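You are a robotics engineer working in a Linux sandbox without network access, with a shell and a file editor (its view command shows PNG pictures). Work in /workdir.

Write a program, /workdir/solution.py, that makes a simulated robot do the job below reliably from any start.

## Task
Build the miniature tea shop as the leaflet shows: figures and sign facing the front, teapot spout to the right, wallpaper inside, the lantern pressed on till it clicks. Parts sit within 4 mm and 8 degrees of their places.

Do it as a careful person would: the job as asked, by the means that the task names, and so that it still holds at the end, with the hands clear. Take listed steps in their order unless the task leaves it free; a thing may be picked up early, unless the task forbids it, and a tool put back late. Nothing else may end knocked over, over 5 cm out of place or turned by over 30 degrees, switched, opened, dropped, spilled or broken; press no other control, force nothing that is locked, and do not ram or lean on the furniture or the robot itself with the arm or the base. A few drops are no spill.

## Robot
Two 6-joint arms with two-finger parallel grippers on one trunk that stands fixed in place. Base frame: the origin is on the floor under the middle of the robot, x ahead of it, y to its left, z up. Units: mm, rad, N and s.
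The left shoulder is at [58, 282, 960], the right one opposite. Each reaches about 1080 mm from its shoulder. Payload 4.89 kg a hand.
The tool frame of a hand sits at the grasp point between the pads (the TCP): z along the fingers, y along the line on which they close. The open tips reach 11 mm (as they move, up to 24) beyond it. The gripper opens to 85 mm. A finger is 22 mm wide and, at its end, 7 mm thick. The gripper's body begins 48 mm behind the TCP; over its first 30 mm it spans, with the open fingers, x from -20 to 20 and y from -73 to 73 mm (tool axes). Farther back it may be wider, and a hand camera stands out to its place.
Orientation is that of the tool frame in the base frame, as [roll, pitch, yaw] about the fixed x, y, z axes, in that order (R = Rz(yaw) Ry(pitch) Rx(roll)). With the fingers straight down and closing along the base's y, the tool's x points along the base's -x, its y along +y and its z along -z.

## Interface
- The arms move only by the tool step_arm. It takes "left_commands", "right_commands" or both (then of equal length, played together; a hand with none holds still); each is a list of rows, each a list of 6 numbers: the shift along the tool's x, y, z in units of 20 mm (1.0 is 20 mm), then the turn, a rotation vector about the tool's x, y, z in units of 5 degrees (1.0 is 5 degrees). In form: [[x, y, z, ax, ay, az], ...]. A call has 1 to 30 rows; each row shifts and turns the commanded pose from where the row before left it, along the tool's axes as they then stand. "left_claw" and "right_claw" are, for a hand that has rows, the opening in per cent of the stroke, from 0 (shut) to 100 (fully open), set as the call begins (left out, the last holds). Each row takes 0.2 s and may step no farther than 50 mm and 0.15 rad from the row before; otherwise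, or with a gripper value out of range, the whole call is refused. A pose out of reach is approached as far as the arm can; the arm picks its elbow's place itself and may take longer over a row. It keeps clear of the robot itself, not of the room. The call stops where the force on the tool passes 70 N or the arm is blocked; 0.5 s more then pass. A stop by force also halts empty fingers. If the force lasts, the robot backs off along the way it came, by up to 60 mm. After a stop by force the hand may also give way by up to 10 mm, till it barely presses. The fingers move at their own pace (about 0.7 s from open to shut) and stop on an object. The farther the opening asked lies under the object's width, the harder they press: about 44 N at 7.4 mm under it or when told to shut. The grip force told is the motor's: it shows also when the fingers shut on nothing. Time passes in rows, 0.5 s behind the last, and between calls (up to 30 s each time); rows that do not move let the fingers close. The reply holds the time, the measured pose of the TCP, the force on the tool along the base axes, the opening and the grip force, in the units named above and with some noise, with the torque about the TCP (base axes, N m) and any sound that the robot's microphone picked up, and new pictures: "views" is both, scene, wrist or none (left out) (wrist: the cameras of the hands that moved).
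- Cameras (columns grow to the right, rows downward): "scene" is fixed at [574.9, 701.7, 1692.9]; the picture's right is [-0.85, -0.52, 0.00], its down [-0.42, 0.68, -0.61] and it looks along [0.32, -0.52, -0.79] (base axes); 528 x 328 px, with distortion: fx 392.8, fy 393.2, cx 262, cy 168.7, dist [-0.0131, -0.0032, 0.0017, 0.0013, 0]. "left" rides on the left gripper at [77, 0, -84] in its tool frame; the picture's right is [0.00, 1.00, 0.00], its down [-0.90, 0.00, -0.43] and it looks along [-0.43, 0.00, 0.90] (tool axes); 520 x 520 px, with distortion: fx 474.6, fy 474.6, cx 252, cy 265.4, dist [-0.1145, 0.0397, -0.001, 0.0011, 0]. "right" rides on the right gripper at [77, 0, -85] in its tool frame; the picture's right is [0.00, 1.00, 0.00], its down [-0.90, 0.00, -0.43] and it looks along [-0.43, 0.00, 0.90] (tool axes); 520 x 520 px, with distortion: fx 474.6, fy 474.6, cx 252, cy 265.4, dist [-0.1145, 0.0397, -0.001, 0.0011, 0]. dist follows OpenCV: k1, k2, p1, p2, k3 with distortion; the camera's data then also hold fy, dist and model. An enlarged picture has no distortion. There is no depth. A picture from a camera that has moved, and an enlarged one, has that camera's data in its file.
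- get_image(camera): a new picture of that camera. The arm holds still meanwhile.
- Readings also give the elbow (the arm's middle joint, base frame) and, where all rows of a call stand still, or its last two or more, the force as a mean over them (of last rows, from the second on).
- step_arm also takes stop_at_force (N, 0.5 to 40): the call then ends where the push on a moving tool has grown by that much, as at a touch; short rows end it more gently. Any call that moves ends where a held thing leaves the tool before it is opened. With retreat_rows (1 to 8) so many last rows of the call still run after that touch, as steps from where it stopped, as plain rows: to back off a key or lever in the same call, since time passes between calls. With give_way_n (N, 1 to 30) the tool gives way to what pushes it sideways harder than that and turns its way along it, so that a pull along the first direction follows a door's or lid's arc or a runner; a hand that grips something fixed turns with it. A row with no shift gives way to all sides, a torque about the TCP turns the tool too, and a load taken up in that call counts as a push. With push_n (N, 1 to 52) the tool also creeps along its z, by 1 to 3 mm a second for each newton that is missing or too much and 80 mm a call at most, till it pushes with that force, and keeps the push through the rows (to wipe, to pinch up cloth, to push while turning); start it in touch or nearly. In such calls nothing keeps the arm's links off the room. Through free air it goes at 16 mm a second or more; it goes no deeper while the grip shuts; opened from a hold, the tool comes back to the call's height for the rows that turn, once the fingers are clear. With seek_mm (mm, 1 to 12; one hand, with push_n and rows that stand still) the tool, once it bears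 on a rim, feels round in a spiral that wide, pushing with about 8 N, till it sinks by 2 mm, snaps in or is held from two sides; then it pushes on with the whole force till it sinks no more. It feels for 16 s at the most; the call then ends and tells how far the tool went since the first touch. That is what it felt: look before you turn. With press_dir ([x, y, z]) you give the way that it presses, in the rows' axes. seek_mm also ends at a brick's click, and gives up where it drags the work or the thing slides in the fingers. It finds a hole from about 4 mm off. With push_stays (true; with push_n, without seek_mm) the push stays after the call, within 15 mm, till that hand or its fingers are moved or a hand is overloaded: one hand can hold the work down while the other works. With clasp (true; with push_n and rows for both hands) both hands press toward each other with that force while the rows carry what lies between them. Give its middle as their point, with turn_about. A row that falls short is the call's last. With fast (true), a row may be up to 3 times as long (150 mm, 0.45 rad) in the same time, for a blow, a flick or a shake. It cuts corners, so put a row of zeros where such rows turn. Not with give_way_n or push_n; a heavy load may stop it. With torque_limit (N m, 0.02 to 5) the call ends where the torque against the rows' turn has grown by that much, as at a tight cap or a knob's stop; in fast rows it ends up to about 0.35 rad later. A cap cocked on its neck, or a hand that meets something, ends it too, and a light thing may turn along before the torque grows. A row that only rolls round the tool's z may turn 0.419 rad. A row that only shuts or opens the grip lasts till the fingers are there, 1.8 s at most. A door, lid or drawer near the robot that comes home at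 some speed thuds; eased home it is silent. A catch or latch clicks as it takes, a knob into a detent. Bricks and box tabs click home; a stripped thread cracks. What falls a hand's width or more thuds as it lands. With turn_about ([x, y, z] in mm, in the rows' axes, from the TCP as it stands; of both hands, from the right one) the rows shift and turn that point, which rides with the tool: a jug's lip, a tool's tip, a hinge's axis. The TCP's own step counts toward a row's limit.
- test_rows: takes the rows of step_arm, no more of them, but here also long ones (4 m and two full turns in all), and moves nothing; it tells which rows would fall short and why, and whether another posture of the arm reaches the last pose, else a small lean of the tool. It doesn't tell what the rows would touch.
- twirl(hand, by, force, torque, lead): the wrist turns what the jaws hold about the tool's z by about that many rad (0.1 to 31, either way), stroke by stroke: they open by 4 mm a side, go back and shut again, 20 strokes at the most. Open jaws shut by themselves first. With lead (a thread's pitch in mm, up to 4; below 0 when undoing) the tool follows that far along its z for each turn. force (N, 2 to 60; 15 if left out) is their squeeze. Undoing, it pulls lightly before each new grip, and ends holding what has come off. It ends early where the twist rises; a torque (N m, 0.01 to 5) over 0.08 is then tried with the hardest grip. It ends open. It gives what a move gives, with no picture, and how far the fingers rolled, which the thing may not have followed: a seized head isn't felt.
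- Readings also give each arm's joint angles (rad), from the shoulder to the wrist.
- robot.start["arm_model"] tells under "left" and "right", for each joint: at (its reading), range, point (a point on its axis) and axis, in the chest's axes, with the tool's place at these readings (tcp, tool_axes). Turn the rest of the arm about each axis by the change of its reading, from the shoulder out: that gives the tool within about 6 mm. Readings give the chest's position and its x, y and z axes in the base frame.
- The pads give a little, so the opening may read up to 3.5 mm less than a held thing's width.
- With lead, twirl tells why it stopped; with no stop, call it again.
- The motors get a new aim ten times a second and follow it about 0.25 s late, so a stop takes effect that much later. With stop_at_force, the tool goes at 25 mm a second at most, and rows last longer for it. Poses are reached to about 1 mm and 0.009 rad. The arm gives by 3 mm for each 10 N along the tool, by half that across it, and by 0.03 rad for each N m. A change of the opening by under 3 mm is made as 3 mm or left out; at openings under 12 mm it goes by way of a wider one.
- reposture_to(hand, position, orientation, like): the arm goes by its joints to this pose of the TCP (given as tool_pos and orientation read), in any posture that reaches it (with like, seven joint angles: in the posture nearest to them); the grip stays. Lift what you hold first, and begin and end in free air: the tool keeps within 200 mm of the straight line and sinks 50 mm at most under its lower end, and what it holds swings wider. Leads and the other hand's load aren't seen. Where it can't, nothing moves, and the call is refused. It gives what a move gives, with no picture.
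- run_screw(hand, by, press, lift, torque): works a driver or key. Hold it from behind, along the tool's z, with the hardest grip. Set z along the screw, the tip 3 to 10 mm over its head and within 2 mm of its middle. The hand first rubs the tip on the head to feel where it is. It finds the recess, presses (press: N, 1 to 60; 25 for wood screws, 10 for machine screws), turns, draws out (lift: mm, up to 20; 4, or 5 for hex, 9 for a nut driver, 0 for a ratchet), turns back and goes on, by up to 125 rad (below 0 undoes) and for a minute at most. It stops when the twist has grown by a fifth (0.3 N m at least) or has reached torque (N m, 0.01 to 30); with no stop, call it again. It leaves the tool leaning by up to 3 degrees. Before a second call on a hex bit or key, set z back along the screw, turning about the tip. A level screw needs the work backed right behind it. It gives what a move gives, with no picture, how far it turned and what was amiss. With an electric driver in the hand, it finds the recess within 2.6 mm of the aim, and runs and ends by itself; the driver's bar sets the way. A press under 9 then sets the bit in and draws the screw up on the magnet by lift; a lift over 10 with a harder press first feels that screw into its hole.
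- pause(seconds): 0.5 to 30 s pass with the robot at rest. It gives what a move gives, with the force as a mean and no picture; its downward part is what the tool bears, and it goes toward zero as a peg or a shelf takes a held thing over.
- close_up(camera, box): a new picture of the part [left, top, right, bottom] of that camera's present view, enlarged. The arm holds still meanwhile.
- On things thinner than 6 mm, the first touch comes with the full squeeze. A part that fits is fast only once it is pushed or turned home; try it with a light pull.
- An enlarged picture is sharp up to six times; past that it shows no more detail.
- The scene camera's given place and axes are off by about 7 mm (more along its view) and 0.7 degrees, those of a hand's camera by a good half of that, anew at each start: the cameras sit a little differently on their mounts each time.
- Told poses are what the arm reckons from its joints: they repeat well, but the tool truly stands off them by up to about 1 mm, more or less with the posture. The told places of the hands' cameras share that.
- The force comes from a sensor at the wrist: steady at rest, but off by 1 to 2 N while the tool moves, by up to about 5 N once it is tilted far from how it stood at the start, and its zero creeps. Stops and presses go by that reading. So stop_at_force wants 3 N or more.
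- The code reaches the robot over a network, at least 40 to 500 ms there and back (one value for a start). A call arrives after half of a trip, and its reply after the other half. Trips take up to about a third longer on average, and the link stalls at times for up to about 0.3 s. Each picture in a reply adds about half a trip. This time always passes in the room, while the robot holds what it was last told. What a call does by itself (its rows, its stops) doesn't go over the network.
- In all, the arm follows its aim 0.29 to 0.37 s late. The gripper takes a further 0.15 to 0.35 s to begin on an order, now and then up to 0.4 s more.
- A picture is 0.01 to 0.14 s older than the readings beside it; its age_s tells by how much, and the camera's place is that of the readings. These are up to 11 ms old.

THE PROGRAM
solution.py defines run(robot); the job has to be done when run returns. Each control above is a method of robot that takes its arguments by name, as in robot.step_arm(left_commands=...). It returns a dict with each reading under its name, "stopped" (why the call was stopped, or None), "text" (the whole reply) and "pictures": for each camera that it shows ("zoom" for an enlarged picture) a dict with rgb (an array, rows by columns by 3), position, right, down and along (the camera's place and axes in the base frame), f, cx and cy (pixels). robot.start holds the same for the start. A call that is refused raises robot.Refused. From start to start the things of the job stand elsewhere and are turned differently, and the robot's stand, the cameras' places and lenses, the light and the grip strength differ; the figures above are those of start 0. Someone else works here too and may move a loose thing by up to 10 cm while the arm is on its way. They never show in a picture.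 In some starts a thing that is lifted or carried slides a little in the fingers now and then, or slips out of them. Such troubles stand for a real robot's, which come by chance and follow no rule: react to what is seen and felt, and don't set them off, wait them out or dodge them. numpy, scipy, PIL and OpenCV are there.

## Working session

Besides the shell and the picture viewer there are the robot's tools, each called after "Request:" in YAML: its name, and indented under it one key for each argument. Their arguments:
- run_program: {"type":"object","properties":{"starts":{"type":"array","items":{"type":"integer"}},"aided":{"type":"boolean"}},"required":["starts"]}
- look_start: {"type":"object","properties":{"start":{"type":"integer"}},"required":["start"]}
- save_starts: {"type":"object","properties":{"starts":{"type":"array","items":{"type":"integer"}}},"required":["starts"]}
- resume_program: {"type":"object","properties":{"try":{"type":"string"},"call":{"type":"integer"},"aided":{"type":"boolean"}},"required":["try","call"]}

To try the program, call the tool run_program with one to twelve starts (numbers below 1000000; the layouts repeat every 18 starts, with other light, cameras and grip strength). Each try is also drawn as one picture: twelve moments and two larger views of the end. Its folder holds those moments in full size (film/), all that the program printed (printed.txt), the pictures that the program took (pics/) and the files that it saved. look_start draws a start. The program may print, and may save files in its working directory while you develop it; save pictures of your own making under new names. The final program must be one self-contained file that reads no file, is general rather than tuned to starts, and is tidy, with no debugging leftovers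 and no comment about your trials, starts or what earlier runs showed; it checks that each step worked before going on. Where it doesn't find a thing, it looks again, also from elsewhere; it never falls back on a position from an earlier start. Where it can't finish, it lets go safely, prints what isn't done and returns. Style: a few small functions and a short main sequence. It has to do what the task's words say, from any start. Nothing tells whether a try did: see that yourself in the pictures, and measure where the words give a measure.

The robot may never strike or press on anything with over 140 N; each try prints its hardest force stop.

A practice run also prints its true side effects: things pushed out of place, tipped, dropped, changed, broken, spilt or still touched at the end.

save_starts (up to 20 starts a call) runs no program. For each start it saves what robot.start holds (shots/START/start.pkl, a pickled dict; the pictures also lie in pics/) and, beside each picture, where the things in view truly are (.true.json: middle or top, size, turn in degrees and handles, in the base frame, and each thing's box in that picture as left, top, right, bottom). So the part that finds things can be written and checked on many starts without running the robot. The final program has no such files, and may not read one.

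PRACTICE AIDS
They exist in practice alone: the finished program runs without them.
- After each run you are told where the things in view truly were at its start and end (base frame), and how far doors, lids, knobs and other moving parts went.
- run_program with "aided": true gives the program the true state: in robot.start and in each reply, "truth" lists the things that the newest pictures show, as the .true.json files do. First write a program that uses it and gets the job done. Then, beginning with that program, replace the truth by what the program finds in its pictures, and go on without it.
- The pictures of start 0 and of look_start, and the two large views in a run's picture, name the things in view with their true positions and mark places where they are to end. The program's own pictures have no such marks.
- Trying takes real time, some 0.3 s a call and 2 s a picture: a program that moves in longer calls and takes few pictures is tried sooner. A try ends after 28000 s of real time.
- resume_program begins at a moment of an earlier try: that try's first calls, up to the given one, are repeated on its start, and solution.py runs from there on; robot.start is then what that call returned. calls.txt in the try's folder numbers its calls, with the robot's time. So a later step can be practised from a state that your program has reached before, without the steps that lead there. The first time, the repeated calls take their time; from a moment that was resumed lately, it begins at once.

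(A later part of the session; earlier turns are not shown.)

```bash
cd /workdir && sed -n 1,370p src/50_shop.py
```

```text
# ---------------------------------------------------------------- the job

@dataclass
class Step:
    """A part and its seat on the floor or the awning.

    engage is how far it slides on; rise, how high it comes in; berth, how far in front of the seat it comes down.
    """
    kind: str
    seat: np.ndarray
    engage: float = 9.0
    rise: float = HOVER
    berth: float = 0.0
    on: str = 'floor'


FURNISHINGS = [
    Step('urn', place(80, 54)), Step('cat', place(0, 52)), Step('dresser', place(-78, 55)),
    Step('counter', place(0, 6)), Step('cake', place(38, 6, 31)), Step('teapot', place(-38, 6, 31)),
    Step('stool', place(-108, -60)), Step('table', place(-62, -60)), Step('stool', place(-16, -60)),
    Step('frog', place(-108, -60, 18)), Step('rabbit', place(-16, -60, 18)),
    Step('plant pot', place(52, -64)), Step('lamp post', place(112, -64)),
    Step('bush', place(52, -64, 31)), Step('lantern', place(112, -64, 67))]
WALLS = [Step('long wall', place(0, 82, -14), 14, 100), Step('short wall', place(-126, 42, -14, 90), 14, 100, 20),
         Step('short wall', place(126, 42, -14, -90), 14, 100, 20)]
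AWNING, SIGN = Step('awning', place(0, 42, 112), 10, 40), Step('sign', place(0, 0, -2), 12, 40, on='awning')
STEPS = FURNISHINGS + WALLS + [AWNING, SIGN]
SURVEY = {'right': ((860, -390, 540, 155, -25), (860, -130, 540, 175, -25), (950, -200, 480, 10, 12)),
          'left': ((860, 450, 540, -150, -25), (860, 170, 540, -170, -25), (960, 380, 520, 0, 20))}
TRIES = 6
DROPS = (0, 5, 10, 15)  # how far a thing may have slid down between the pads
ROLLING = ('cat', 'frog', 'rabbit', 'teapot')  # what has a front and may roll between the pads


@dataclass
class Load:
    """A thing in a hand: its place in the tool's frame, and where a free fit to the hand's picture puts it."""
    thing: Thing
    held: np.ndarray
    seen: np.ndarray


class Workshop:
    def __init__(self, robot):
        self.right, self.left = self.arms = Arm(robot, 'right'), Arm(robot, 'left')
        self.floor, self.rack = Thing('floor'), Thing('rack')
        self.things = ([self.floor, self.rack] + [Thing(step.kind) for step in FURNISHINGS + [AWNING]]
                       + [Thing(kind, place(x, y, -RACK_SLOT), self.rack) for kind, x, y in RACKED])
        self.fitted, self.table = [], None

    def others(self, *but):
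        return [thing for thing in self.things if thing.known and thing not in but]

    def loose(self, *kinds):
        """The parts that are not yet in the shop, of these kinds or of all."""
        return [thing for thing in self.things[2:] if thing not in self.fitted and (thing.kind in kinds or not kinds)]

    def support(self, step):
        return next(thing for thing in self.things if thing.kind == step.on)

    # ---- moving about

    def travel(self, arm, goal, load=None, opening=None):
        """Goes up, across everything on the table, and down."""
        points, carried = hand_points(round(arm.opening if opening is None else opening)), load and load.thing
        if load:
            points = np.vstack([points, apply(load.held, cage(carried.kind))])
        level = max(arm.aim[2, 3], goal[2, 3])
        ends = [raised(pose, level - pose[2, 3]) for pose in (arm.aim, goal)]
        dip = Terrain(self.others(carried), wary=True).depths(arm.path(ends, 8), points)[-1].max()
        up, over = (raised(pose, max(0, dip + (25 if load else 15))) for pose in ends)
        end = over if load else goal
        stopped = arm.follow(arm.path([arm.aim, up, up, over, over, end], 35), opening=opening)
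        if not stopped and arm.distance(end) < 100 and arm.distance(goal) > 5:
            stopped = arm.go(goal, step=10, stop_at_force=7)
        if stopped:
            raise Trouble(f'the {arm.name} hand was stopped on its way ({stopped})')
        if arm.distance(goal) > 10:
            raise Blocked(f'the {arm.name} hand did not get through')

    def park(self, arm):
        pose = hand_pose(480, 540 * arm.side, 1080, 0, 0)
        if arm.distance(pose) > 20:
            self.travel(arm, pose)

    def partner(self, arm):
        return self.left if arm is self.right else self.right

    def nearest_arm(self, point):
        return min(self.arms, key=lambda arm: np.linalg.norm(arm.base - point[:2]))

    # ---- looking

    def sights(self, views, thing):
        return sights_of(views, self.others(thing))

    def views_of(self, arm, target, distance, yaws, count, tilt=0, aside=False):
        """Up to count pictures of a point, with the hand near the first of the yaws that the arm can manage.

        With aside the other hand stays over the point, and this one has to keep its tilt.
        """
        if not aside:
            self.park(self.partner(arm))
        terrain = Terrain(self.others())
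        tilts = sorted(TILTS + (50, 58), key=lambda other: abs(other - tilt))[:3 if aside else None]
        poses = [viewpoint(arm, target, distance, near([yaw * arm.side], 20), tilts, terrain) for yaw in yaws]
        views = []
        for pose in sorted([pose for pose in poses if pose is not None][:count], key=lambda p: arm.coordinates(p)[3]):
            with suppress(Blocked):
                self.travel(arm, pose, opening=STROKE)
                views.append(arm.look())
        if aside:
            self.park(arm)
        return views

    def overview(self, arm):
        self.park(self.partner(arm))
        views = []
        for x, y, distance, yaw, tilt in SURVEY[arm.name]:
            self.travel(arm, hand_pose(x, y, TABLE, yaw, tilt) @ place(*-(CAMERA + distance * SIGHT)), opening=STROKE)
            views.append(arm.look())
        learn_cast(arm.eye, views[:2])
        return views

    def seek(self, things, views):
        """Finds those of the things whose places are not known, from closer by if the views do not show them."""
        for spot in [None] * 2 + [(x, y, TABLE) for y in (-380, -130, 120, 400) for x in (730, 950)]:
            missing = [thing for thing in things if not thing.known and not thing.base]
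            if spot and missing:
                views = self.views_of(self.nearest_arm(spot), spot, 380, (0, -150, -60, 60), 2)
            full = Thing('full rack')
            if self.rack in missing and len(self.loose(*SUNK)) == len(RACKED):
                missing[missing.index(self.rack)] = full
            detect(views, missing, self.others())
            self.rack.local = full.local if full.known else self.rack.local
        missing = [thing.kind for thing in things if not thing.known]
        if missing:
            raise Trouble(f'not found: {", ".join(missing)}')

    def survey(self):
        """Finds the floor, checks both cameras on it, and then finds all else."""
        views = self.overview(self.right) + self.overview(self.left)
        self.floor.local = spot_floor(views)
        self.seek([self.floor], views)
        for arm in (self.left, self.right):
            far = self.views_of(arm, self.floor.at[:3, 3], 330, (20, -70, -165, 90, -115), 3)
            self.floor.at = learn_mount(arm.eye, far, self.floor.at, (-15, -5, 5, 15))
            close = self.views_of(arm, self.floor.at[:3, 3], 190, (0, -90, -170, 80, -45, -130), 4)
            self.floor.at = learn_mount(arm.eye, far + close, self.floor.at)
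            views += far
        self.seek(self.things, views)
        for thing in self.loose(*SUNK):
            thing.at = fit_any_way_round(self.sights(views, thing), thing, thing.at).at
        self.table = outline_of(*map(footprint, self.things))
        for arm in self.arms:
            arm.swing = max(arm.swing, (self.table[:, 1] * arm.side).max() + 225)

    def take_stock(self):
        """Looks the table over and finds whatever is no longer where it was."""
        views = self.overview(self.right) + self.overview(self.left)
        if self.floor.known:  # its chequer fits in more than one place
            places = [self.floor.at] + candidates(sights_of(views, []), 'floor', 3)
            found = fit_any_way_round(self.sights(views, self.floor), self.floor, *places)
            self.floor.local = found.at if found.merit > PLAUSIBLE else None
        for thing in [self.rack] + self.loose():
            if thing.fallen:
                thing.lose(thing.at)
            elif thing.known and not self.refit(thing, views) and not thing.base:
                thing.lose()
        self.seek([self.floor, self.rack], views)
        for thing in self.loose():
            if thing.clue is not None:
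                self.hunt(thing)
        detect(views, [thing for thing in self.loose() if not thing.known], self.others())
        for thing in self.loose():
            if not thing.known:
                thing.lose(fit_fallen(views, thing.kind, self.others(), self.area).at)
                self.hunt(thing)
        self.seek(self.things, views)

    @property
    def area(self):
        return np.c_[self.table.min(0) - 40, self.table.max(0) + 40]

    def hunt(self, thing):
        """Looks round its clue for a thing that may have fallen over, first widely and then from close by."""
        at, views = thing.clue, []
        thing.lose()
        for distance, scope, least in ((360, 160, PLAUSIBLE), (viewing_distance(thing.kind), 60, TRACED)):
            spot = apply(at, middle_of(thing.kind)).clip(*np.vstack([self.area, (TABLE, TABLE + 70)]).T)
            views += self.views_of(self.nearest_arm(spot), spot, distance, (0, -120, 120, -180, -60, 60), 4)
            area = np.add.outer(spot[:2], (-scope, scope)).clip(self.area[:, :1], self.area[:, 1:])
            found = views and fit_fallen(views, thing.kind, self.others(), area, at)
            if not found or found.merit < least:
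                return
            at = found.at
        thing.at = at
        self.lodge(thing)

    def lodge(self, thing):
        """Notes whether a thing that was found stands on the table, in the rack or at the level of its seat."""
        at, thin = thing.at, thing.kind in SUNK
        levels = [(self.support(step), step.seat[2, 3], 3 if thin else 8) for step in STEPS if step.kind == thing.kind]
        for base, level, lean in levels + [(self.rack, -RACK_SLOT, 25)] * thin + [(None, TABLE, 8)]:
            if base and not (base.known and distance_to(footprint(base), at[:2, 3]) < 0):
                continue
            local = inv(base.at) @ at if base else at
            if lean_of(local) < lean and abs(local[2, 3] - level) < 3:
                askew = base is self.rack and lean_of(local) > 2
                thing.local, thing.base = local if askew else upright(local, level), base

    def refit(self, thing, views):
        """Corrects a thing's place by the views. Tells whether it is there."""
        found = fit_upright(self.sights(views, thing), thing, thing.at, 4)
        if found.merit > PLAUSIBLE:
            thing.at = found.at
        return found.merit > PLAUSIBLE

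    def study(self, thing):
        """Looks at a thing from several sides to tell just where it is and which way it faces."""
        middle, distance = apply(thing.at, corners_of(thing.kind).mean(0)), viewing_distance(thing.kind)
        tilt = 20 if thing.kind == 'dresser' else 0  # its shelves do not show from above
        views = self.views_of(self.nearest_arm(middle), middle, distance, (0, -120, 120, -180, -60, 60), 3, tilt)
        if thing.base and views:
            self.refit(thing.base, views)
            views = self.anchored(views, thing.base, thing.base.at, self.others(thing.base))
        sights = self.sights(views, thing)
        found = views and fit_any_way_round(sights, thing, thing.at)
        if not found or found.merit < PLAUSIBLE:
            thing.lose(thing.at if thing.base else None)
            raise Trouble(f'the {thing.kind} is not where it should be')
        thing.at = fit(sights, thing.pieces, found.at, (2, 2, 3, 0.7, 2, 2))[0] if thing.base else found.at
        for part in self.loose():
            if part.base is thing:
                self.refit(part, views)

    def orient(self, thing):
        """Stands a part up if it has fallen, and makes sure which way it faces where that matters."""
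        for _ in range(6):
            if thing.fallen:
                rescue = self.rescue_plan(thing)
                if rescue:
                    self.carry(thing, *rescue)
                else:
                    self.shove(thing)
        if thing.fallen:
            raise Trouble(f'the {thing.kind} does not stay upright')
        if SYMMETRY[thing.kind] and thing.base is not self.rack:
            self.study(thing)

    def locate(self, view, support, others):
        """The place at which the floor, the rack or the awning shows in a view, or None."""
        at, share, _ = fit(sights_of([view], others), support.pieces, support.at, (3, 3, 1, 0.15, 0.15, 1))
        return at if share > 0.45 else None

    def anchored(self, views, support, at, others):
        """Those views that show the support, with their cameras shifted so that it shows at the given place."""
        result = []
        for view in views:
            shown = self.locate(view, support, others)
            if shown is not None:
                view.told = at @ inv(shown) @ view.told
                result.append(view)
        return result

    # ---- taking and putting

    def seize(self, thing, plan):
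        """Closes the fingers on a thing where it stands."""
        arm, planned = plan.arm, thing.at
        self.park(self.partner(arm))
        self.travel(arm, plan.away(planned @ plan.grip, HOVER), opening=plan.width + 12)
        if not self.refit(thing, [arm.look()]) or np.linalg.norm((thing.at - planned)[:2, 3]) > 6:
            raise Trouble(f'the {thing.kind} is not where it was')
        pose = thing.at @ plan.grip
        arm.go(plan.away(pose, 35))
        if arm.go(pose, step=5, stop_at_force=6):
            raise Trouble(f'something is in the way to the {thing.kind}')
        arm.settle(pose)
        arm.grip(0)
        if not holds(plan):
            self.let_go(plan)
            raise Trouble(f'the fingers did not close on the {thing.kind}')

    def in_hand(self, views, tool, thing, held, drops=DROPS):
        """Fits a thing that may have slid between the pads. Returns its place in the tool's frame."""
        sights = sights_of(views, self.others(thing), behind=True)
        pieces, pivot = MODELS[thing.kind], upright(tool, tool[2, 3])
        freedom, fits = (3, 0.4, 3, 0.15, 3, 4 if thing.kind in ROLLING else 0.25), []
        for drop, way in product(drops, {(0, 0, -1), tuple(tool[:3, 2].round(1))}):
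            at, share, _ = fit(sights, pieces, place(*np.multiply(drop, way)) @ tool @ held, freedom, pivot)
            fits.append((share * colour_share(sights, pieces, at) - 0.08 * (drop > 0), at))
        return inv(tool) @ max(fits, key=lambda entry: entry[0])[1]

    def take(self, thing, plan):
        """Lifts a seized thing, and notes how it sits in the fingers."""
        arm, view = plan.arm, plan.arm.look()
        squared = twist(untwist(inv(arm.tool) @ thing.at @ plan.grip) * (1, 0, 1, 0, 1, 0)) @ inv(plan.grip)
        sights = sights_of([view], self.others(thing), behind=True)
        freedom = np.array([1.5, 1.5, 0, 0, 0, 4 * (SYMMETRY[thing.kind] > 0)]) * (not thing.fallen)
        held = inv(arm.tool) @ fit(sights, thing.pieces, arm.tool @ squared, freedom)[0]
        load = Load(thing, held, self.in_hand([view], arm.tool, thing, held, (0,)))
        if arm.lift(16, step=4) or arm.lift(HOVER - 16, step=15) or not holds(plan):
            raise Trouble(f'the {thing.kind} slipped out of the fingers')
        return load

    def inspect(self, arm, load, support, from_aside):
        """Checks on the load, which may have slid, and on what it is to stand on. Returns the latter's place."""
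        view, thing = arm.look(), load.thing
        carried = Thing(thing.kind, arm.tool @ load.held)
        around = self.others(support, thing) + [carried]
        at = support.at if support is self.rack else self.locate(view, support, around)
        if at is None:
            raise Trouble(f'the {support.kind} is not where it was')
        support.at = upright(at, support.at[2, 3])
        if thing.kind not in SUNK or arm.opening > 12:  # else the hand's own camera sees it only edge-on
            seen = self.in_hand([view], arm.tool, thing, load.seen)
            if not sits(thing.kind, seen, load.seen, 1.8, 3):
                load.held, load.seen = seen @ inv(load.seen) @ load.held, seen
        if from_aside or thing.kind in SUNK:
            other, middle = self.partner(arm), apply(carried.at, corners_of(thing.kind).mean(0) / 2)
            yaws = sorted((-45, -10, -80), key=lambda yaw: -abs(wrap(yaw * other.side - yaw_of(arm.tool), 180)))
            views = self.anchored(self.views_of(other, middle, 400, yaws, 2, 35, aside=True), support, at, around)
            load.held = self.in_hand(views, arm.tool, thing, load.held) if views else load.held
        return at

    def lower(self, arm, load, goal, engage):
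        """Slides the load onto its seat, feeling for it if need be. Tells whether it got there."""
        pose = goal @ inv(load.held)
        if not arm.go(raised(pose, engage + 3), step=10, stop_at_force=7):
            arm.settle(raised(pose, engage + 3), apply(load.held, foot_of(load.thing.kind)))
            arm.go(raised(pose, -12), step=1.5, stop_at_force=6)
        if engage and arm.tool[2, 3] - pose[2, 3] > 3:
            arm.press(10, seek_mm=4)
        return arm.tool[2, 3] - pose[2, 3] < (4.5 if engage else 20)

    def let_go(self, plan):
        arm = plan.arm
        arm.grip(plan.width + 8)
        arm.go(plan.away(arm.aim, 20), step=7)
        arm.go(plan.away(arm.aim, HOVER - 20))

    def deliver(self, load, plan, goal, support=None, engage=0.0, berth=0.0):
        """Brings the load to the goal, which lies on the table or on a support."""
        arm, seat = plan.arm, support and inv(support.at) @ goal
        hover = support.at @ place(y=-berth) @ seat if support else goal
        self.travel(arm, raised(hover @ inv(load.held), engage + 24), load)
        for again in range(5):
            if support:
                goal = self.inspect(arm, load, support, again) @ seat
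            arrived = holds(plan) and self.lower(arm, load, goal, engage)
            if not holds(plan):
                raise Trouble(f'the {load.thing.kind} slipped out of the fingers')
            if arrived:
                return
            arm.lift((goal @ inv(load.held) - arm.aim)[2, 3] + engage + 25, step=4)
        raise Trouble(f'the {load.thing.kind} does not go into its place')

    def put_back(self, load, plan):
        """Returns a load to where it was taken from; failing that, sets it down under the hand."""
        thing, arm = load.thing, plan.arm
        try:
            self.deliver(load, plan, thing.at, thing.base, RACK_SLOT if thing.base else 0)
        except Trouble:
            if still_holds(plan):
                arm.lift(-3 * HOVER, step=5, stop_at_force=5)
            thing.lose(arm.tool @ load.held)
        self.let_go(plan)

    def trace(self, thing, arm):
```

```bash
cd /workdir && sed -n 371,700p src/50_shop.py
```

```text
        """Finds out just how a thing lies that the arm has left."""
        self.travel(arm, raised(arm.aim, 100))
        thing.lose(thing.at)
        self.hunt(thing)
        if not thing.known:
            raise Trouble(f'the {thing.kind} is not where it was put')

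    def confirm(self, thing, arm):
        """Makes sure that a thing stands where it was put: at a glance if it is round, else from several sides."""
        meant = thing.local
        if lean_of(meant) > 45 or thing.base is self.rack:
            return self.trace(thing, arm)
        if SYMMETRY[thing.kind] or not (self.refit(thing, [arm.look()]) and sits(thing.kind, thing.local, meant)):
            thing.local = meant
            self.study(thing)
        if thing.base:
            if not sits(thing.kind, thing.local, meant):
                thing.lose(thing.at)
                raise Trouble(f'the {thing.kind} does not sit right')
            thing.local = meant

    def carry(self, thing, plan, step=None):
        """Moves a thing by a plan, to a spot on the table or into a step's seat."""
        support, load = step and self.support(step), None
        seat = inv(support.at) @ plan.goal if step else plan.goal
        try:
            self.seize(thing, plan)
        except Trouble:
            if thing.base:
                thing.lose(thing.at)
            raise
        try:
            load = self.take(thing, plan)
            self.deliver(load, plan, plan.goal, *((support, step.engage, step.berth) if step else ()))
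        except Trouble:
            if still_holds(plan) and load:
                self.put_back(load, plan)
            else:
                thing.lose(plan.arm.tool @ inv(plan.grip))
                self.let_go(plan)
            raise
        self.let_go(plan)
        thing.local, thing.base = seat, support
        self.confirm(thing, plan.arm)

    # ---- making room and getting within reach

    def free_places(self, thing, keep_off):
        """Places on the table with room for the thing and the fingers, each with a cost."""
        taken, places = [footprint(other) for other in self.others(thing)] + list(keep_off), []
        yaws = [yaw_of(thing.at), *range(0, SYMMETRY[thing.kind], 45)]
        shapes = [footprint(Thing(thing.kind, place(yaw=yaw))) for yaw in yaws]
        widened = [[outline_of(shape, margin=margin) for margin in (10, 16, 24, 32)] for shape in shapes]
        radius, low, high = np.linalg.norm(widened[0][-1], axis=1).max(), self.table.min(0), self.table.max(0)
        for spot in np.float32(list(product(np.arange(low[0], high[0], 15), np.arange(low[1], high[1], 15)))):
            gaps = [distance_to(other, spot) for other in taken]
            if distance_to(self.table, spot) > -12 or min(gaps) < 25:
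                continue
            around = [other for other, gap in zip(taken, gaps) if gap < radius]
            for yaw, shape, wider in zip(yaws, shapes, widened):
                room = sum(not any(overlap(outline + spot, other) for other in around) for outline in wider)
                if room and max(distance_to(self.table, spot + corner / 2) for corner in shape[::len(shape) // 4]) < 5:
                    cost = np.linalg.norm(spot - thing.at[:2, 3]) / 300 + 0.1 * (yaw != yaws[0]) - 0.4 * room
                    places.append((cost, place(*spot, TABLE, yaw)))
        return places

    def relay_plan(self, thing, step=None, keep_off=()):
        """A plan that puts a thing on a free spot; with a step, one from where it can be taken to its seat."""
        before, after = Terrain(self.others()), Terrain(self.others(thing))
        seat, arms = step and self.support(step).at @ step.seat, [self.nearest_arm(thing.at[:2, 3])]
        if step:
            arms.append(min(self.arms, key=lambda arm: reach_cost(arm, thing.kind, seat)))

        def handiness(entry):
            return entry[0] + max(0, max(np.linalg.norm(arm.base - entry[1][:2, 3]) for arm in arms) - 860) / 40

        for _, goal in sorted(self.free_places(thing, keep_off), key=handiness)[:400:3]:
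            plan = best_plan(self.arms, thing, goal, before, after)
            onward = plan and step and best_plan(self.arms, Thing(thing.kind, plan.goal), seat, after, after, step.rise)
            if plan and (not step or onward and onward.cost < ROUGH):
                return plan
        raise Trouble(f'there is no way to move the {thing.kind}')

    def rests(self, thing, terrain):
        """Groups of places where a fallen thing could be put down, the upright first; and if they are in the rack."""
        kind, taken = thing.kind, [footprint(other) for other in self.others(thing)]

        def unhandiness(spot):
            room = min(90, 70 - distance_to(self.table, spot), *(distance_to(other, spot) for other in taken))
            arm = self.nearest_arm(self.rack.at[:2, 3] if kind in SLOTS else spot)
            return (max(0, np.linalg.norm(arm.base - spot) - 760) / 50 + np.linalg.norm(spot - thing.middle[:2]) / 400
                    - room / 25)

        grid = np.array(list(product(*(np.arange(*ends, 25) for ends in AREA))))
        spots = sorted((spot for spot in grid if distance_to(self.table, spot) < -15), key=unhandiness)[:12]
        attitudes = [(place(), range(0, 360, 30))] + list(product(LYING, ([90], [270], [0], [180])))
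        for racked, (attitude, yaws) in product((True, False), attitudes):
            if racked and kind in SLOTS and abs(attitude[2, 1]) < 0.5:
                stands = [self.rack.at @ place(x, y, 0, yaw) for x, y in SLOTS[kind] for yaw in yaws if yaw in ALONG]
            elif not racked and (kind not in SLOTS or lean_of(attitude)):
                stands = [place(*spot, TABLE, yaw) for spot in spots for yaw in yaws]
            else:
                continue
            goals = np.reshape(stands, (-1, 4, 4)) @ resting(kind, attitude)
            yield raised(goals[terrain.depths(goals, cage(kind))[2] < 1], -RACK_SLOT * racked), racked

    def rescue_plan(self, thing):
        """The first of the fewest moves that stand a fallen thing up: a plan, and a step if it goes into the rack."""
        terrain = Terrain(self.others(thing))
        rests, routes = dict(enumerate(self.rests(thing, terrain))), [(thing.at, None)]
        for at, first in routes:
            options = pickups(self.arms, Thing(thing.kind, at), terrain)
            for number, (goals, racked) in list(rests.items()):
                plan = turning_plan(options, goals, terrain)
                if plan:
                    move = first or (plan, Step(thing.kind, None, RACK_SLOT, on='rack') if racked else None)
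                    if number == 0:
                        return move
                    routes.append((plan.goal, move))
                    del rests[number]
        return None

    def shove(self, thing):
        """Pushes a thing with the shut finger tips to where it can be picked up."""
        arm, start, shift = shoving_plan(self.arms, thing, self.others(thing))
        self.park(self.partner(arm))
        self.travel(arm, raised(start, 30), opening=0)
        if not arm.go(start, step=5, stop_at_force=5):
            arm.go(shift @ start, step=5, stop_at_force=5)
            thing.at = shift @ thing.at
        self.trace(thing, arm)

    def slide(self, slab, handle, goal):
        """Clears the way, then draws the floor or the rack over the table by something fixed in it."""
        if footprint_shift(slab, goal) < 8:
            return
        lane = swept(slab, goal, 10)
        for thing in self.loose():
            if not thing.base and overlap(footprint(thing), lane):
                self.orient(thing)
                self.carry(thing, self.relay_plan(thing, keep_off=[lane]))
        plan = best_plan(self.arms, handle, goal @ inv(slab.at) @ handle.at, Terrain(self.others()), Terrain([]))
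        if not plan:
            raise Trouble(f'there is no grip to draw the {slab.kind} by')
        self.seize(handle, plan)
        arm, start = plan.arm, plan.arm.tool
        arm.follow([at @ inv(slab.at) @ arm.aim for at in stages(slab.at, goal, 30)[1:]], stop_at_force=25)
        slab.at = upright(arm.tool @ inv(start) @ slab.at, slab.at[2, 3])
        self.let_go(plan)
        self.study(slab)
        if footprint_shift(slab, goal) > 15:
            raise Trouble(f'the {slab.kind} did not come along')

    def wall_cost(self, rack, floor):
        """How hard it is to bring the remaining walls from the rack to the floor, with those at these places."""
        return sum(3 * reach_cost(self.left, step.kind, rack @ place(x, y, -RACK_SLOT), floor @ step.seat)
                   for step, (_, x, y) in list(zip(WALLS, RACKED))[3 - len(self.loose('long wall', 'short wall')):])

    def floor_goal(self):
        """The place for the floor that has all seats within reach, with the least to be cleared away."""
        loose = [(footprint(thing), 4 if thing.kind == 'awning' else 1) for thing in self.loose() if not thing.base]
        drawn = place(-110) @ self.rack.at
        rack, rack_lane = footprint(self.rack), swept(self.rack, drawn, 5)
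        gap = min(6, min(distance_to(a, corner) for a, b in permutations([rack, footprint(self.floor)])
                         for corner in b) - 1)
        best = (np.inf, self.floor.at)
        for x, y, turn in product(range(0, -221, -10), range(-120, 121, 15), (0, -14, 14, -28, 28)):
            moved, stays = Thing('floor', place(x, y) @ self.floor.at @ place(yaw=turn)), x == y == turn == 0
            shape, lane = footprint(moved), swept(self.floor, moved.at, 10)
            if not stays and (overlap(swept(self.floor, moved.at, gap), rack)
                              or lane[:, 0].min() < self.table[:, 0].min() - 10):
                continue
            cost = 3 * overlap(shape, rack_lane) + (not stays) * (
                1 + np.hypot(x, y) / 300 + abs(turn) / 30 + sum(n for other, n in loose if overlap(other, lane)))
            for step in FURNISHINGS:
                beyond = np.linalg.norm(self.right.base - (moved.at @ step.seat)[:2, 3]) - 890
                cost += min(1.5, (max(beyond, 0) / 130) ** 2)
            if cost < best[0]:
                cost += self.wall_cost(drawn, moved.at) + 3 * reach_cost(self.left, 'awning', moved.at @ AWNING.seat)
            if cost < best[0]:
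                best = (cost, moved.at)
        return best[1]

    def rack_goal(self):
        """The place for the rack that has the walls within reach."""
        best = (np.inf, self.rack.at)
        for x, y in product(range(0, -171, -10), range(-30, 91, 15)):
            goal, stays = place(x, y) @ self.rack.at, x == y == 0
            if not stays and overlap(swept(self.rack, goal, 5), footprint(self.floor)):
                continue
            blocked = any(overlap(swept(self.rack, goal, 10), footprint(thing)) for thing in self.loose('awning'))
            cost = (not stays) * (1 + np.hypot(x, y) / 300 + 3 * blocked)
            cost += self.wall_cost(goal, self.floor.at)
            if cost < best[0]:
                best = (cost, goal)
        return best[1]

    # ---- the steps

    def fetch_floor(self):
        self.slide(self.floor, self.floor, self.floor_goal())

    def move_rack(self, goal=None):
        self.slide(self.rack, self.loose('sign')[0], self.rack_goal() if goal is None else goal)

    def direct_plan(self, thing, step):
        after = Terrain(self.others(thing))
        plan = best_plan(self.arms, thing, self.support(step).at @ step.seat,
                         after if lean_of(thing.at) > 2 else Terrain(self.others()), after, step.rise)
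        return plan if plan and plan.cost < ROUGH else None

    def install(self, step):
        thing, support = self.loose(step.kind)[0], self.support(step)
        self.orient(thing)
        if not (thing.base is support and sits(thing.kind, thing.local, step.seat)):
            if thing.base is self.rack and not self.direct_plan(thing, step):
                self.move_rack()
            elif not self.direct_plan(thing, step):
                self.carry(thing, self.relay_plan(thing, step))
            plan = self.direct_plan(thing, step)
            if not plan:
                raise Trouble(f'there is no grip that brings the {thing.kind} to its seat')
            for arm in self.arms:
                arm.heard.clear()
            self.carry(thing, plan, step)
        self.fitted.append(thing)

    def press_lantern(self):
        """Presses on the lantern's cap with the shut finger tips, harder and harder, till it clicks."""
        cap = apply(next(thing for thing in self.fitted if thing.kind == 'lantern').at, (0, 0, 28))
        poses = np.array([hand_pose(*cap, yaw, tilt) @ place(-9 * np.sign(tilt), 0, -tip_reach(0))
                          for tilt in TILTS for yaw in range(0, 360, 20)])
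        costs = [Terrain(self.others()).costs(arm, raised(poses, 4), (0,)) + np.arange(len(poses)) / 30
                 for arm in self.arms]
        side, index = np.unravel_index(np.argmin(costs), np.shape(costs))
        arm, pose = self.arms[side], poses[index]
        self.park(self.partner(arm))
        self.travel(arm, raised(pose, 30), opening=0)
        arm.go(raised(pose, -3), step=3, stop_at_force=5)
        for force in (15, 25, 35, 45, 52):
            if not self.clicked:
                arm.press(force)
        arm.lift(HOVER, step=10)
        if not self.clicked:
            raise Trouble('the lantern did not click')

    @property
    def clicked(self):
        return any(word in sound for arm in self.arms for sound in arm.heard for word in ('snap', 'click'))

    def withdraw(self):
        """Takes the hands up from the work and aside; one may have to wait for the other."""
        for arm in self.arms:
            if arm.tool[2, 3] < TABLE + 200:
                arm.lift(HOVER, step=15)
        for arm in self.arms * 2:
            with suppress(Trouble):
                self.park(arm)

    def attempt(self, action, *arguments):
        """Does one part of the job; after a mishap it looks the table over and begins that part again."""
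        for tries_left in reversed(range(TRIES)):
            try:
                if tries_left < TRIES - 1 and self.table is not None:
                    self.take_stock()
                return action(*arguments)
            except Trouble as trouble:
                print(f'Mishap: {trouble}.')
                self.withdraw()
                if not tries_left:
                    raise


def holds(plan):
    return plan.width - 4.5 < plan.arm.opening < plan.width + 3


def still_holds(plan):
    plan.arm.send([STILL])
    return holds(plan)


def sits(kind, at, meant, shift=3.0, angle=5.0):
    """Whether a thing's foot is within the shift, and its turn and lean are within the angle, of what is meant."""
    off, foot = inv(meant) @ at, foot_of(kind)
    turn = wrap(yaw_of(off), SYMMETRY[kind]) if SYMMETRY[kind] else 0
    off = off @ place(yaw=turn - yaw_of(off))
    return np.linalg.norm(apply(off, foot) - foot, axis=1).max() < shift and max(abs(turn), lean_of(off)) < angle


def build(shop):
    shop.attempt(shop.survey)
    shop.attempt(shop.fetch_floor)
    for step in FURNISHINGS:
        shop.attempt(shop.install, step)
    shop.attempt(shop.press_lantern)
    shop.attempt(shop.take_stock)
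    rack_home = shop.rack.at
    shop.attempt(shop.move_rack)
    for step in WALLS:
        shop.attempt(shop.install, step)
    shop.attempt(shop.move_rack, rack_home)
    shop.attempt(shop.install, AWNING)
    shop.attempt(shop.install, SIGN)


def run(robot):
    shop = Workshop(robot)
    try:
        build(shop)
    except (Trouble, robot.Refused) as trouble:
        print(f'Stopped: {trouble}. Not fitted: {", ".join(thing.kind for thing in shop.loose())}.')
    shop.withdraw()
```

```bash
cd /workdir && cat dev/debug.py dev/e5.py; cat dev/t33.py; cat dev/ed.py
```

```text
# ======== dev harness ========
import pickle, sys, time, traceback, copy, os, warnings; warnings.simplefilter("ignore")
np.set_printoptions(suppress=True, precision=1, linewidth=220)
_log = open('log.txt', 'w')
_S = dict(calls=0, pics=[], shop=None, depth=0, truth=None, t=0)
def LOG(*a):
    print(f"[{_S['calls']}|{_S['t']:.0f}]" + ' ' * _S['depth'], *a, file=_log, flush=True)
def _fmt(v):
    if isinstance(v, Thing): return f'{v.kind}{_fmt(v.at) if v.known else None}'
    if isinstance(v, Load): return 'L' + str(np.r_[v.held[:3, 3]].round(1))
    if isinstance(v, Arm): return v.name
    if isinstance(v, Step): return v.kind
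    if isinstance(v, Plan):
        g = Rotation.from_matrix((v.grip @ DOWN)[:3, :3]).as_euler('xyz', degrees=True)
        return f'Plan({v.cost:.1f} {v.arm.name} w{v.width} yaw{g[2]:.0f} tilt{-g[1]:.0f} x{v.grip[0,3]:.0f} ->{_fmt(v.goal)})'
    if isinstance(v, np.ndarray) and v.shape == (4, 4): return f'({v[0,3]:.1f},{v[1,3]:.1f},{v[2,3]:.1f},{yaw_of(v):.1f})'
    if isinstance(v, (list, tuple)): return '[' + ','.join(_fmt(x) for x in v[:22]) + ']'
    if isinstance(v, (float, np.floating)): return f'{v:.2f}'
    if isinstance(v, (View, Terrain, Eye, Workshop)): return type(v).__name__[0]
    if isinstance(v, np.ndarray) and v.size > 6: return 'arr'
    return str(v)
class _Robot:
    def __init__(s, r): s.r, s.start, s.Refused = r, r.start, r.Refused
    def __getattr__(s, n):
        f = getattr(s.r, n)
        def g(**k):
            r = f(**k); _S['calls'] += 1; _S['t'] = r.get('time_s', _S['t'])
            if r.get('truth'): _S['tr'] = r['truth']
            if r.get('pictures'): _S['truth'] = r.get('truth'); _S['pic'] = list(r['pictures'].values())[0]
            odd = [l for l in r['text'].split('\n') if l and not l.startswith(('left', 'right', 'time', 'chest'))]
            h = 'left' if 'left_commands' in k else 'right'
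            extra = {a: b for a, b in k.items() if 'commands' not in a and a != 'press_dir'}
            if n == 'step_arm' and (r['stopped'] or odd or 'push_n' in k or extra.get(h + '_claw') == 0):
                tail = [l for l in r['text'].split('\n') if l and not l.startswith(('left', 'right', 'time', 'chest'))]
                LOG('  ~', h, extra, 'pos', r[h + '_tool_pos'], 'F', r[h + '_force'], 'T', r[h + '_wrist_torque'], 'open', r[h + '_opening'], ' | '.join(tail).replace('the commanded pose', 'cp').replace('the force on the tool changed by as much as was asked; cp now lies on the row\'s line, as far along as the tool got', 'touch')[:260])
            return r
        return g
def _trace(owner, name, result=True):
    f = getattr(owner, name) if owner else globals()[name]
    def g(*a, **k):
        args = [x for x in a if not isinstance(x, Workshop)]
        if result != 'only': LOG(name, *map(_fmt, args), *[f'{x}={_fmt(y)}' for x, y in k.items()])
        _S['depth'] += 1
        try: r = f(*a, **k)
        except Trouble as e:
            if not getattr(e, 'seen', 0): LOG('!! TROUBLE', e); e.seen = 1
            raise
        finally: _S['depth'] -= 1
        if result == 'only': LOG(name, *map(_fmt, args), '=', _fmt(r))
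        elif result and r is not None: LOG(' =', _fmt(r))
        return r
    if owner: setattr(owner, name, g)
    else: globals()[name] = g
for _n in TRACE.split():
    if hasattr(Workshop, _n.rstrip('=')): _trace(Workshop, _n.rstrip('='), 'only' if _n.endswith('=') else True)
    elif _n.rstrip('=') in globals(): _trace(None, _n.rstrip('='), 'only' if _n.endswith('=') else True)
_look = Arm.look
def _look2(arm):
    v = _look(arm); shop = _S['shop']; fr = sys._getframe(1); names = []
    while fr and len(names) < 8: names.append(fr.f_code.co_name); fr = fr.f_back
    names = [n for n in names if n not in ('g', '<listcomp>')]
    pic = dict(_S['pic']); pic['rgb'] = cv2.imencode('.png', pic['rgb'])[1]
    pickle.dump(dict(pic=pic, hand=arm.name, tool=arm.tool, opening=arm.opening, mount=arm.eye.mount, cast=arm.eye.cast, by=names, truth=_S['truth'], calls=_S['calls'],
                     things=[(t.kind, t.at, t.pieces is not MODELS[t.kind]) for t in shop.others()]), open(f'v{len(_S["pics"]):03d}.pkl', 'wb'))
    LOG(f'  pic v{len(_S["pics"]):03d}', arm.name, names[0]); _S['pics'].append(1)
    _check_truth(shop)
    return v
Arm.look = _look2
_init = Workshop.__init__
def _init2(shop, robot):
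    _init(shop, robot); _S['shop'] = shop
Workshop.__init__ = _init2
def _checkpoint(shop, name):
    ix = lambda t: shop.things.index(t) if t in shop.things else None
    pickle.dump(dict(things=[(t.kind, t.local, ix(t.base)) for t in shop.things], fitted=[ix(t) for t in shop.fitted], table=shop.table,
                     eyes=[(a.eye.mount, a.eye.cast) for a in shop.arms], calls=_S['calls']), open(f'ck_{name}.pkl', 'wb'))
    LOG('checkpoint', name)
def _restore(robot, f):
    shop, c = Workshop(robot), pickle.load(open(f, 'rb'))
    for t, (k, local, base) in zip(shop.things, c['things']): t.local, t.base = local, None if base is None else shop.things[base]
    shop.fitted, shop.table = [shop.things[i] for i in c['fitted']], c['table']
    for a, e in zip(shop.arms, c['eyes']): a.eye.mount, a.eye.cast = e
    _S['calls'] = c['calls']
    for a in shop.arms: a.swing = max(a.swing, (shop.table[:, 1] * a.side).max() + 225)
    return shop
_KIND={'shop floor':'floor','tea urn':'urn','cat figure':'cat','frog figure':'frog','rabbit figure':'rabbit','striped awning':'awning','shop sign':'sign','slotted wall block':'rack'}
def _kind(t):
    k = t['name'].replace('miniature ', '').replace('small ', ''); return _KIND.get(k, k)
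def _mid(kind, at):
    p = apply(at, corners_of(kind)); return (p.min(0) + p.max(0)) / 2
def _true_off(kind, at):
    c = [t for t in _S['truth'] or [] if _kind(t) == kind]
    if not c: return None
    t = min(c, key=lambda t: np.linalg.norm(_mid(kind, at) - t['centre']))
    return np.r_[t['centre'] - _mid(kind, at), wrap(t['yaw'] - yaw_of(at), SYMMETRY[kind] or 1e-3), t['tilt']]
def _check_truth(shop):
    for th in shop.others():
        if th is _S.get('carried') or shop.table is None or th.kind in ('stool', 'short wall') and sum(_kind(t) == th.kind for t in _S['truth'] or []) < 2: continue
        o = _true_off(th.kind, th.at)
        if o is not None and (abs(o[:3]).max() > 9 or o[4] > 5):
            if np.abs(_S.setdefault('told', {}).get(id(th), 0) - o).max() > 6: LOG('MOVED', _fmt(th), o)
            _S['told'][id(th)] = o
_take = Workshop.take
def _take2(shop, thing, plan):
    _S['carried'] = thing; return _take(shop, thing, plan)
Workshop.take = _take2
_confirm = Workshop.confirm
def _confirm2(shop, thing, arm):
    _S['carried'] = None; meant = thing.at
    try: _confirm(shop, thing, arm)
    finally: LOG('  placed', thing.kind, 'true-meant', _true_off(thing.kind, meant))
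Workshop.confirm = _confirm2
_sits = sits
def sits(kind, at, meant, *a):
    r = _sits(kind, at, meant, *a)
    if not a: LOG('  sits', kind, r, untwist(inv(meant) @ at))
    return r
_inspect, _locate, _in_hand = Workshop.inspect, Workshop.locate, Workshop.in_hand
def _spy(f, store):
    def g(*a, **k):
        fit0, out = globals()['fit'], []
        def spy(*a, **k): out.append(fit0(*a, **k)); return out[-1]
        globals()['fit'] = spy
        try: r = f(*a, **k)
        finally: globals()['fit'] = fit0; _S.setdefault(store, []).append(round(max(o[1] for o in out), 2))
        _S[store + 'r'] = _S.get(store + 'r', []) + [r]
        return r
    return g
Workshop.locate, Workshop.in_hand = _spy(_locate, 'loc'), _spy(_in_hand, 'inh')
def _inspect2(shop, arm, load, support, aside):
    old, oldheld, before = load.seen, load.held, support.at; _S.update(loc=[], inh=[], inhr=[])
    at = _inspect(shop, arm, load, support, aside)
    own = [] if load.thing.kind in SUNK else ['SLID' if load.seen is not old else 'still', untwist(inv(old) @ _S['inhr'][0])]
    LOG('  inspect', support.kind, untwist(inv(before) @ at), f"{_S['loc'][0]:.2f}", *own,
        *(['aside', untwist(inv(oldheld) @ load.held), _S['loc'][1:]] if len(_S['loc']) > 1 else []), _S['inh'], 'true', _true_off(load.thing.kind, arm.tool @ load.held))
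    return at
Workshop.inspect = _inspect2
_lower = Workshop.lower
def _lower2(shop, arm, load, goal, engage):
    r = _lower(shop, arm, load, goal, engage); LOG('  lowered', load.thing.kind, r, untwist(inv(goal) @ arm.tool @ load.held)); return r
Workshop.lower = _lower2
_fu = fit_upright
def fit_upright(*a, **k):
    r = _fu(*a, **k); _S['merit'] = r.merit; return r
_far = fit_any_way_round
def fit_any_way_round(sights, thing, *a):
    r = _far(sights, thing, *a)
    if sys._getframe(1).f_code.co_name in ('study', 'take_stock'): LOG('  way', thing.kind, f'm{r.merit:.2f}', untwist(inv(a[0]) @ r.at)[[0, 1, 5]], len(sights))
    return r
_refit = Workshop.refit
def _refit2(shop, thing, views):
    b = thing.at; r = _refit(shop, thing, views); d = untwist(inv(b) @ thing.at)
    if len(views) == 1 or not r or abs(d).max() > 3: LOG('  refit', _fmt(thing), f"m{_S['merit']:.2f} d{d[[0, 1, 5]]}" + ('' if r else ' FAILED'))
    return r
Workshop.refit = _refit2
_install = Workshop.install
def _install2(shop, step):
    _checkpoint(shop, len(shop.fitted)); return _install(shop, step)
Workshop.install = _install2
_survey = Workshop.survey
def _survey2(shop):
    _survey(shop); _checkpoint(shop, 's'); LOG('mounts', *[untwist(a.eye.mount).round(2).tolist() for a in shop.arms]); LOG(_fmt(shop.things))
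Workshop.survey = _survey2
_hunt, _ff = Workshop.hunt, fit_fallen
def fit_fallen(views, kind, known, area, *g):
    t0 = time.time(); r = _ff(views, kind, known, area, *g)
    LOG('  fallen?', kind, f'm{r.merit:.2f} n{r.count}', Thing(kind, r.at).middle, 'up', r.at[2, :3] * 10, 'lean', round(lean_of(r.at)), 'true', _true_off(kind, r.at), len(views), f'{time.time() - t0:.0f}s')
    return r
def _hunt2(shop, thing):
    _S['carried'] = thing; LOG('hunt', thing.kind, apply(thing.clue, middle_of(thing.kind))); _checkpoint(shop, f"h{_S['calls']}"); _hunt(shop, thing)
    LOG('  hunted', _fmt(thing), thing.base and thing.base.kind, 'fallen' * thing.fallen); _S['carried'] = None
Workshop.hunt = _hunt2
_rp = Workshop.rescue_plan
def _eul(p): g = Rotation.from_matrix((p @ DOWN)[:3, :3]).as_euler('xyz', degrees=True); return f'y{g[2]:.0f}t{-g[1]:.0f}r{g[0]:.0f}'
def _rp2(shop, thing):
    _checkpoint(shop, f"r{_S['calls']}")
    r = _rp(shop, thing)
    if not r: return LOG('  rescue NONE')
    p, st = r
    LOG('  rescue', f'{p.arm.name} w{p.width} c{p.cost:.1f} {_eul(thing.at @ p.grip)}>{_eul(p.goal @ p.grip)}', _fmt(p.goal), 'up', p.goal[2, :3], 'R' if st else ''); return p, st
Workshop.rescue_plan = _rp2
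_sp = shoving_plan
def shoving_plan(*a):
    r = _sp(*a); LOG('  rescue shove', r[0].name, _fmt(r[1]), _eul(r[1]), r[2][:2, 3]); return r
INJECT = {}
_travel = Workshop.travel
def _travel2(shop, arm, goal, load=None, opening=None):
    if not (load and INJECT.get(load.thing.kind) and load.thing not in _S.setdefault('dropped', [])): return _travel(shop, arm, goal, load, opening)
    _S['dropped'].append(load.thing); part = INJECT[load.thing.kind].pop(0)
    def follow(poses, **k):
        del arm.follow; n = max(1, min(len(poses) - 1, int(part * len(poses))))
        arm.follow(poses[:n]); arm.follow(poses[n:n + 4], opening=arm.opening + 16); arm.grip(0)
        LOG('INJECTED DROP', load.thing.kind, _fmt(arm.tool)); return 'injected drop'
    arm.follow = follow
    return _travel(shop, arm, goal, load, opening)
Workshop.travel = _travel2
_run = run
def run(robot):
    t0 = time.time()
    try: (globals().get('experiment') or _run)(_Robot(robot))
    except Exception:
        LOG(traceback.format_exc()); print(traceback.format_exc()[-500:])
    LOG('end; real', round(time.time() - t0))
def _resume(robot, *cks):
    def gap(ck):
        run, name = ck.split(':'); c = pickle.load(open(f'/workdir/runs/{run}/ck_{name}.pkl', 'rb'))['calls']
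        t = [float(l.split()[1]) for l in open(f'/workdir/runs/{run}/calls.txt') if l.split()[0] == str(c)]
        return abs(t[0] - robot.start['time_s'])
    ck = min(cks, key=gap); LOG('resumed', ck, gap(ck))
    return _restore(robot, '/workdir/runs/%s/ck_%s.pkl' % tuple(ck.split(':'))), ck
def experiment(robot):
    r = np.random.default_rng(int(abs(robot.start['left_tool_pos'][0]) * 10))
    leaf = ['urn', 'cat', 'dresser', 'cake', 'teapot', 'table', 'frog', 'rabbit', 'bush']
    for kind in ('counter' if r.random() < 0.5 else str(r.choice(leaf)), 'short wall' if r.random() < 0.7 else 'sign'):
        INJECT[kind] = [r.uniform(0.2, 0.97)]
    LOG('INJECTED plan', INJECT); attempt = Workshop.attempt; globals()['TRIES'] = 4
    def tolerant(shop, action, *a):
        if a and isinstance(a[0], Step) and not shop.loose(a[0].kind): return
        try: attempt(shop, action, *a)
        except Trouble as e:
            if not (a and isinstance(a[0], Step) and a[0].kind in leaf + ['counter']): raise
            LOG('TROUBLE GAVE UP', e)
            for t in shop.loose(*([a[0].kind] + ['cake', 'teapot'] * (a[0].kind == 'counter'))): shop.things.remove(t)
    Workshop.attempt = tolerant
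    _run(robot)
from t30 import *
import re
for run in sys.argv[1:]:
    L=open(run_dir(run)+'/log.txt').read().split('\n'); last=None
    for i,l in enumerate(L):
        m=re.search(r'\[(\d+)\|.*\] +hunt ([a-z ]+) \[(.*)\]',l)
        if not m: continue
        kind,clue=m[2],np.array(m[3].split(),float); j=next(k for k in range(i,len(L)) if 'fallen?' in L[k] or k==len(L)-1)
        ids=[int(x) for x in re.findall(r'pic v(\d+)',' '.join(L[i:j]))]
        if 'fallen?' not in L[j] or clue[1]<-550: continue
        ref=np.array(re.search(r'\[([^]|]*)\] up',L[j])[1].split(),float)
        if last is not None and np.abs(ref-last).max()<3: continue
        last=ref; vs=[vload(run,k) for k in ids]; t0=time.time()
        f=fit_fallen(vs,kind,vs[0].things,np.add.outer(clue[:2],(-160,160)))
        print(run,m[1],kind,f'm{f.merit:.2f} n{f.count}',(Thing(kind,f.at).middle-ref).round(),re.search(r'm\d\S+ n\d+',L[j])[0],f'{time.time()-t0:.0f}s',flush=True)
def sub(f,a,b):
    s=open(f).read(); assert s.count(a)==1,(f,a,s.count(a)); open(f,'w').write(s.replace(a,b))
def between(f,a,b,new):
    s=open(f).read(); i=s.index(a); j=s.index(b,i); open(f,'w').write(s[:i]+new+s[j:])
H,M,V,Q,A,P,S,D=['/workdir/src/'+n+'.py' for n in '00_head 10_models 20_vision 25_search 30_arm 40_plan 50_shop'.split()]+['/workdir/dev/debug.py']
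import glob
def _find(a):
    fs=[f for f in sorted(glob.glob('/workdir/src/*.py')) for _ in range(open(f).read().count(a))]
    if len(fs)!=1: print('EDIT FAILED',len(fs),repr(a[:90])); return None
    return fs[0]
def rep(a,b):
    f=_find(a)
    if f: sub(f,a,b)
def span(a,b,new):
    f=_find(a)
    if f: between(f,a,b,new)
```

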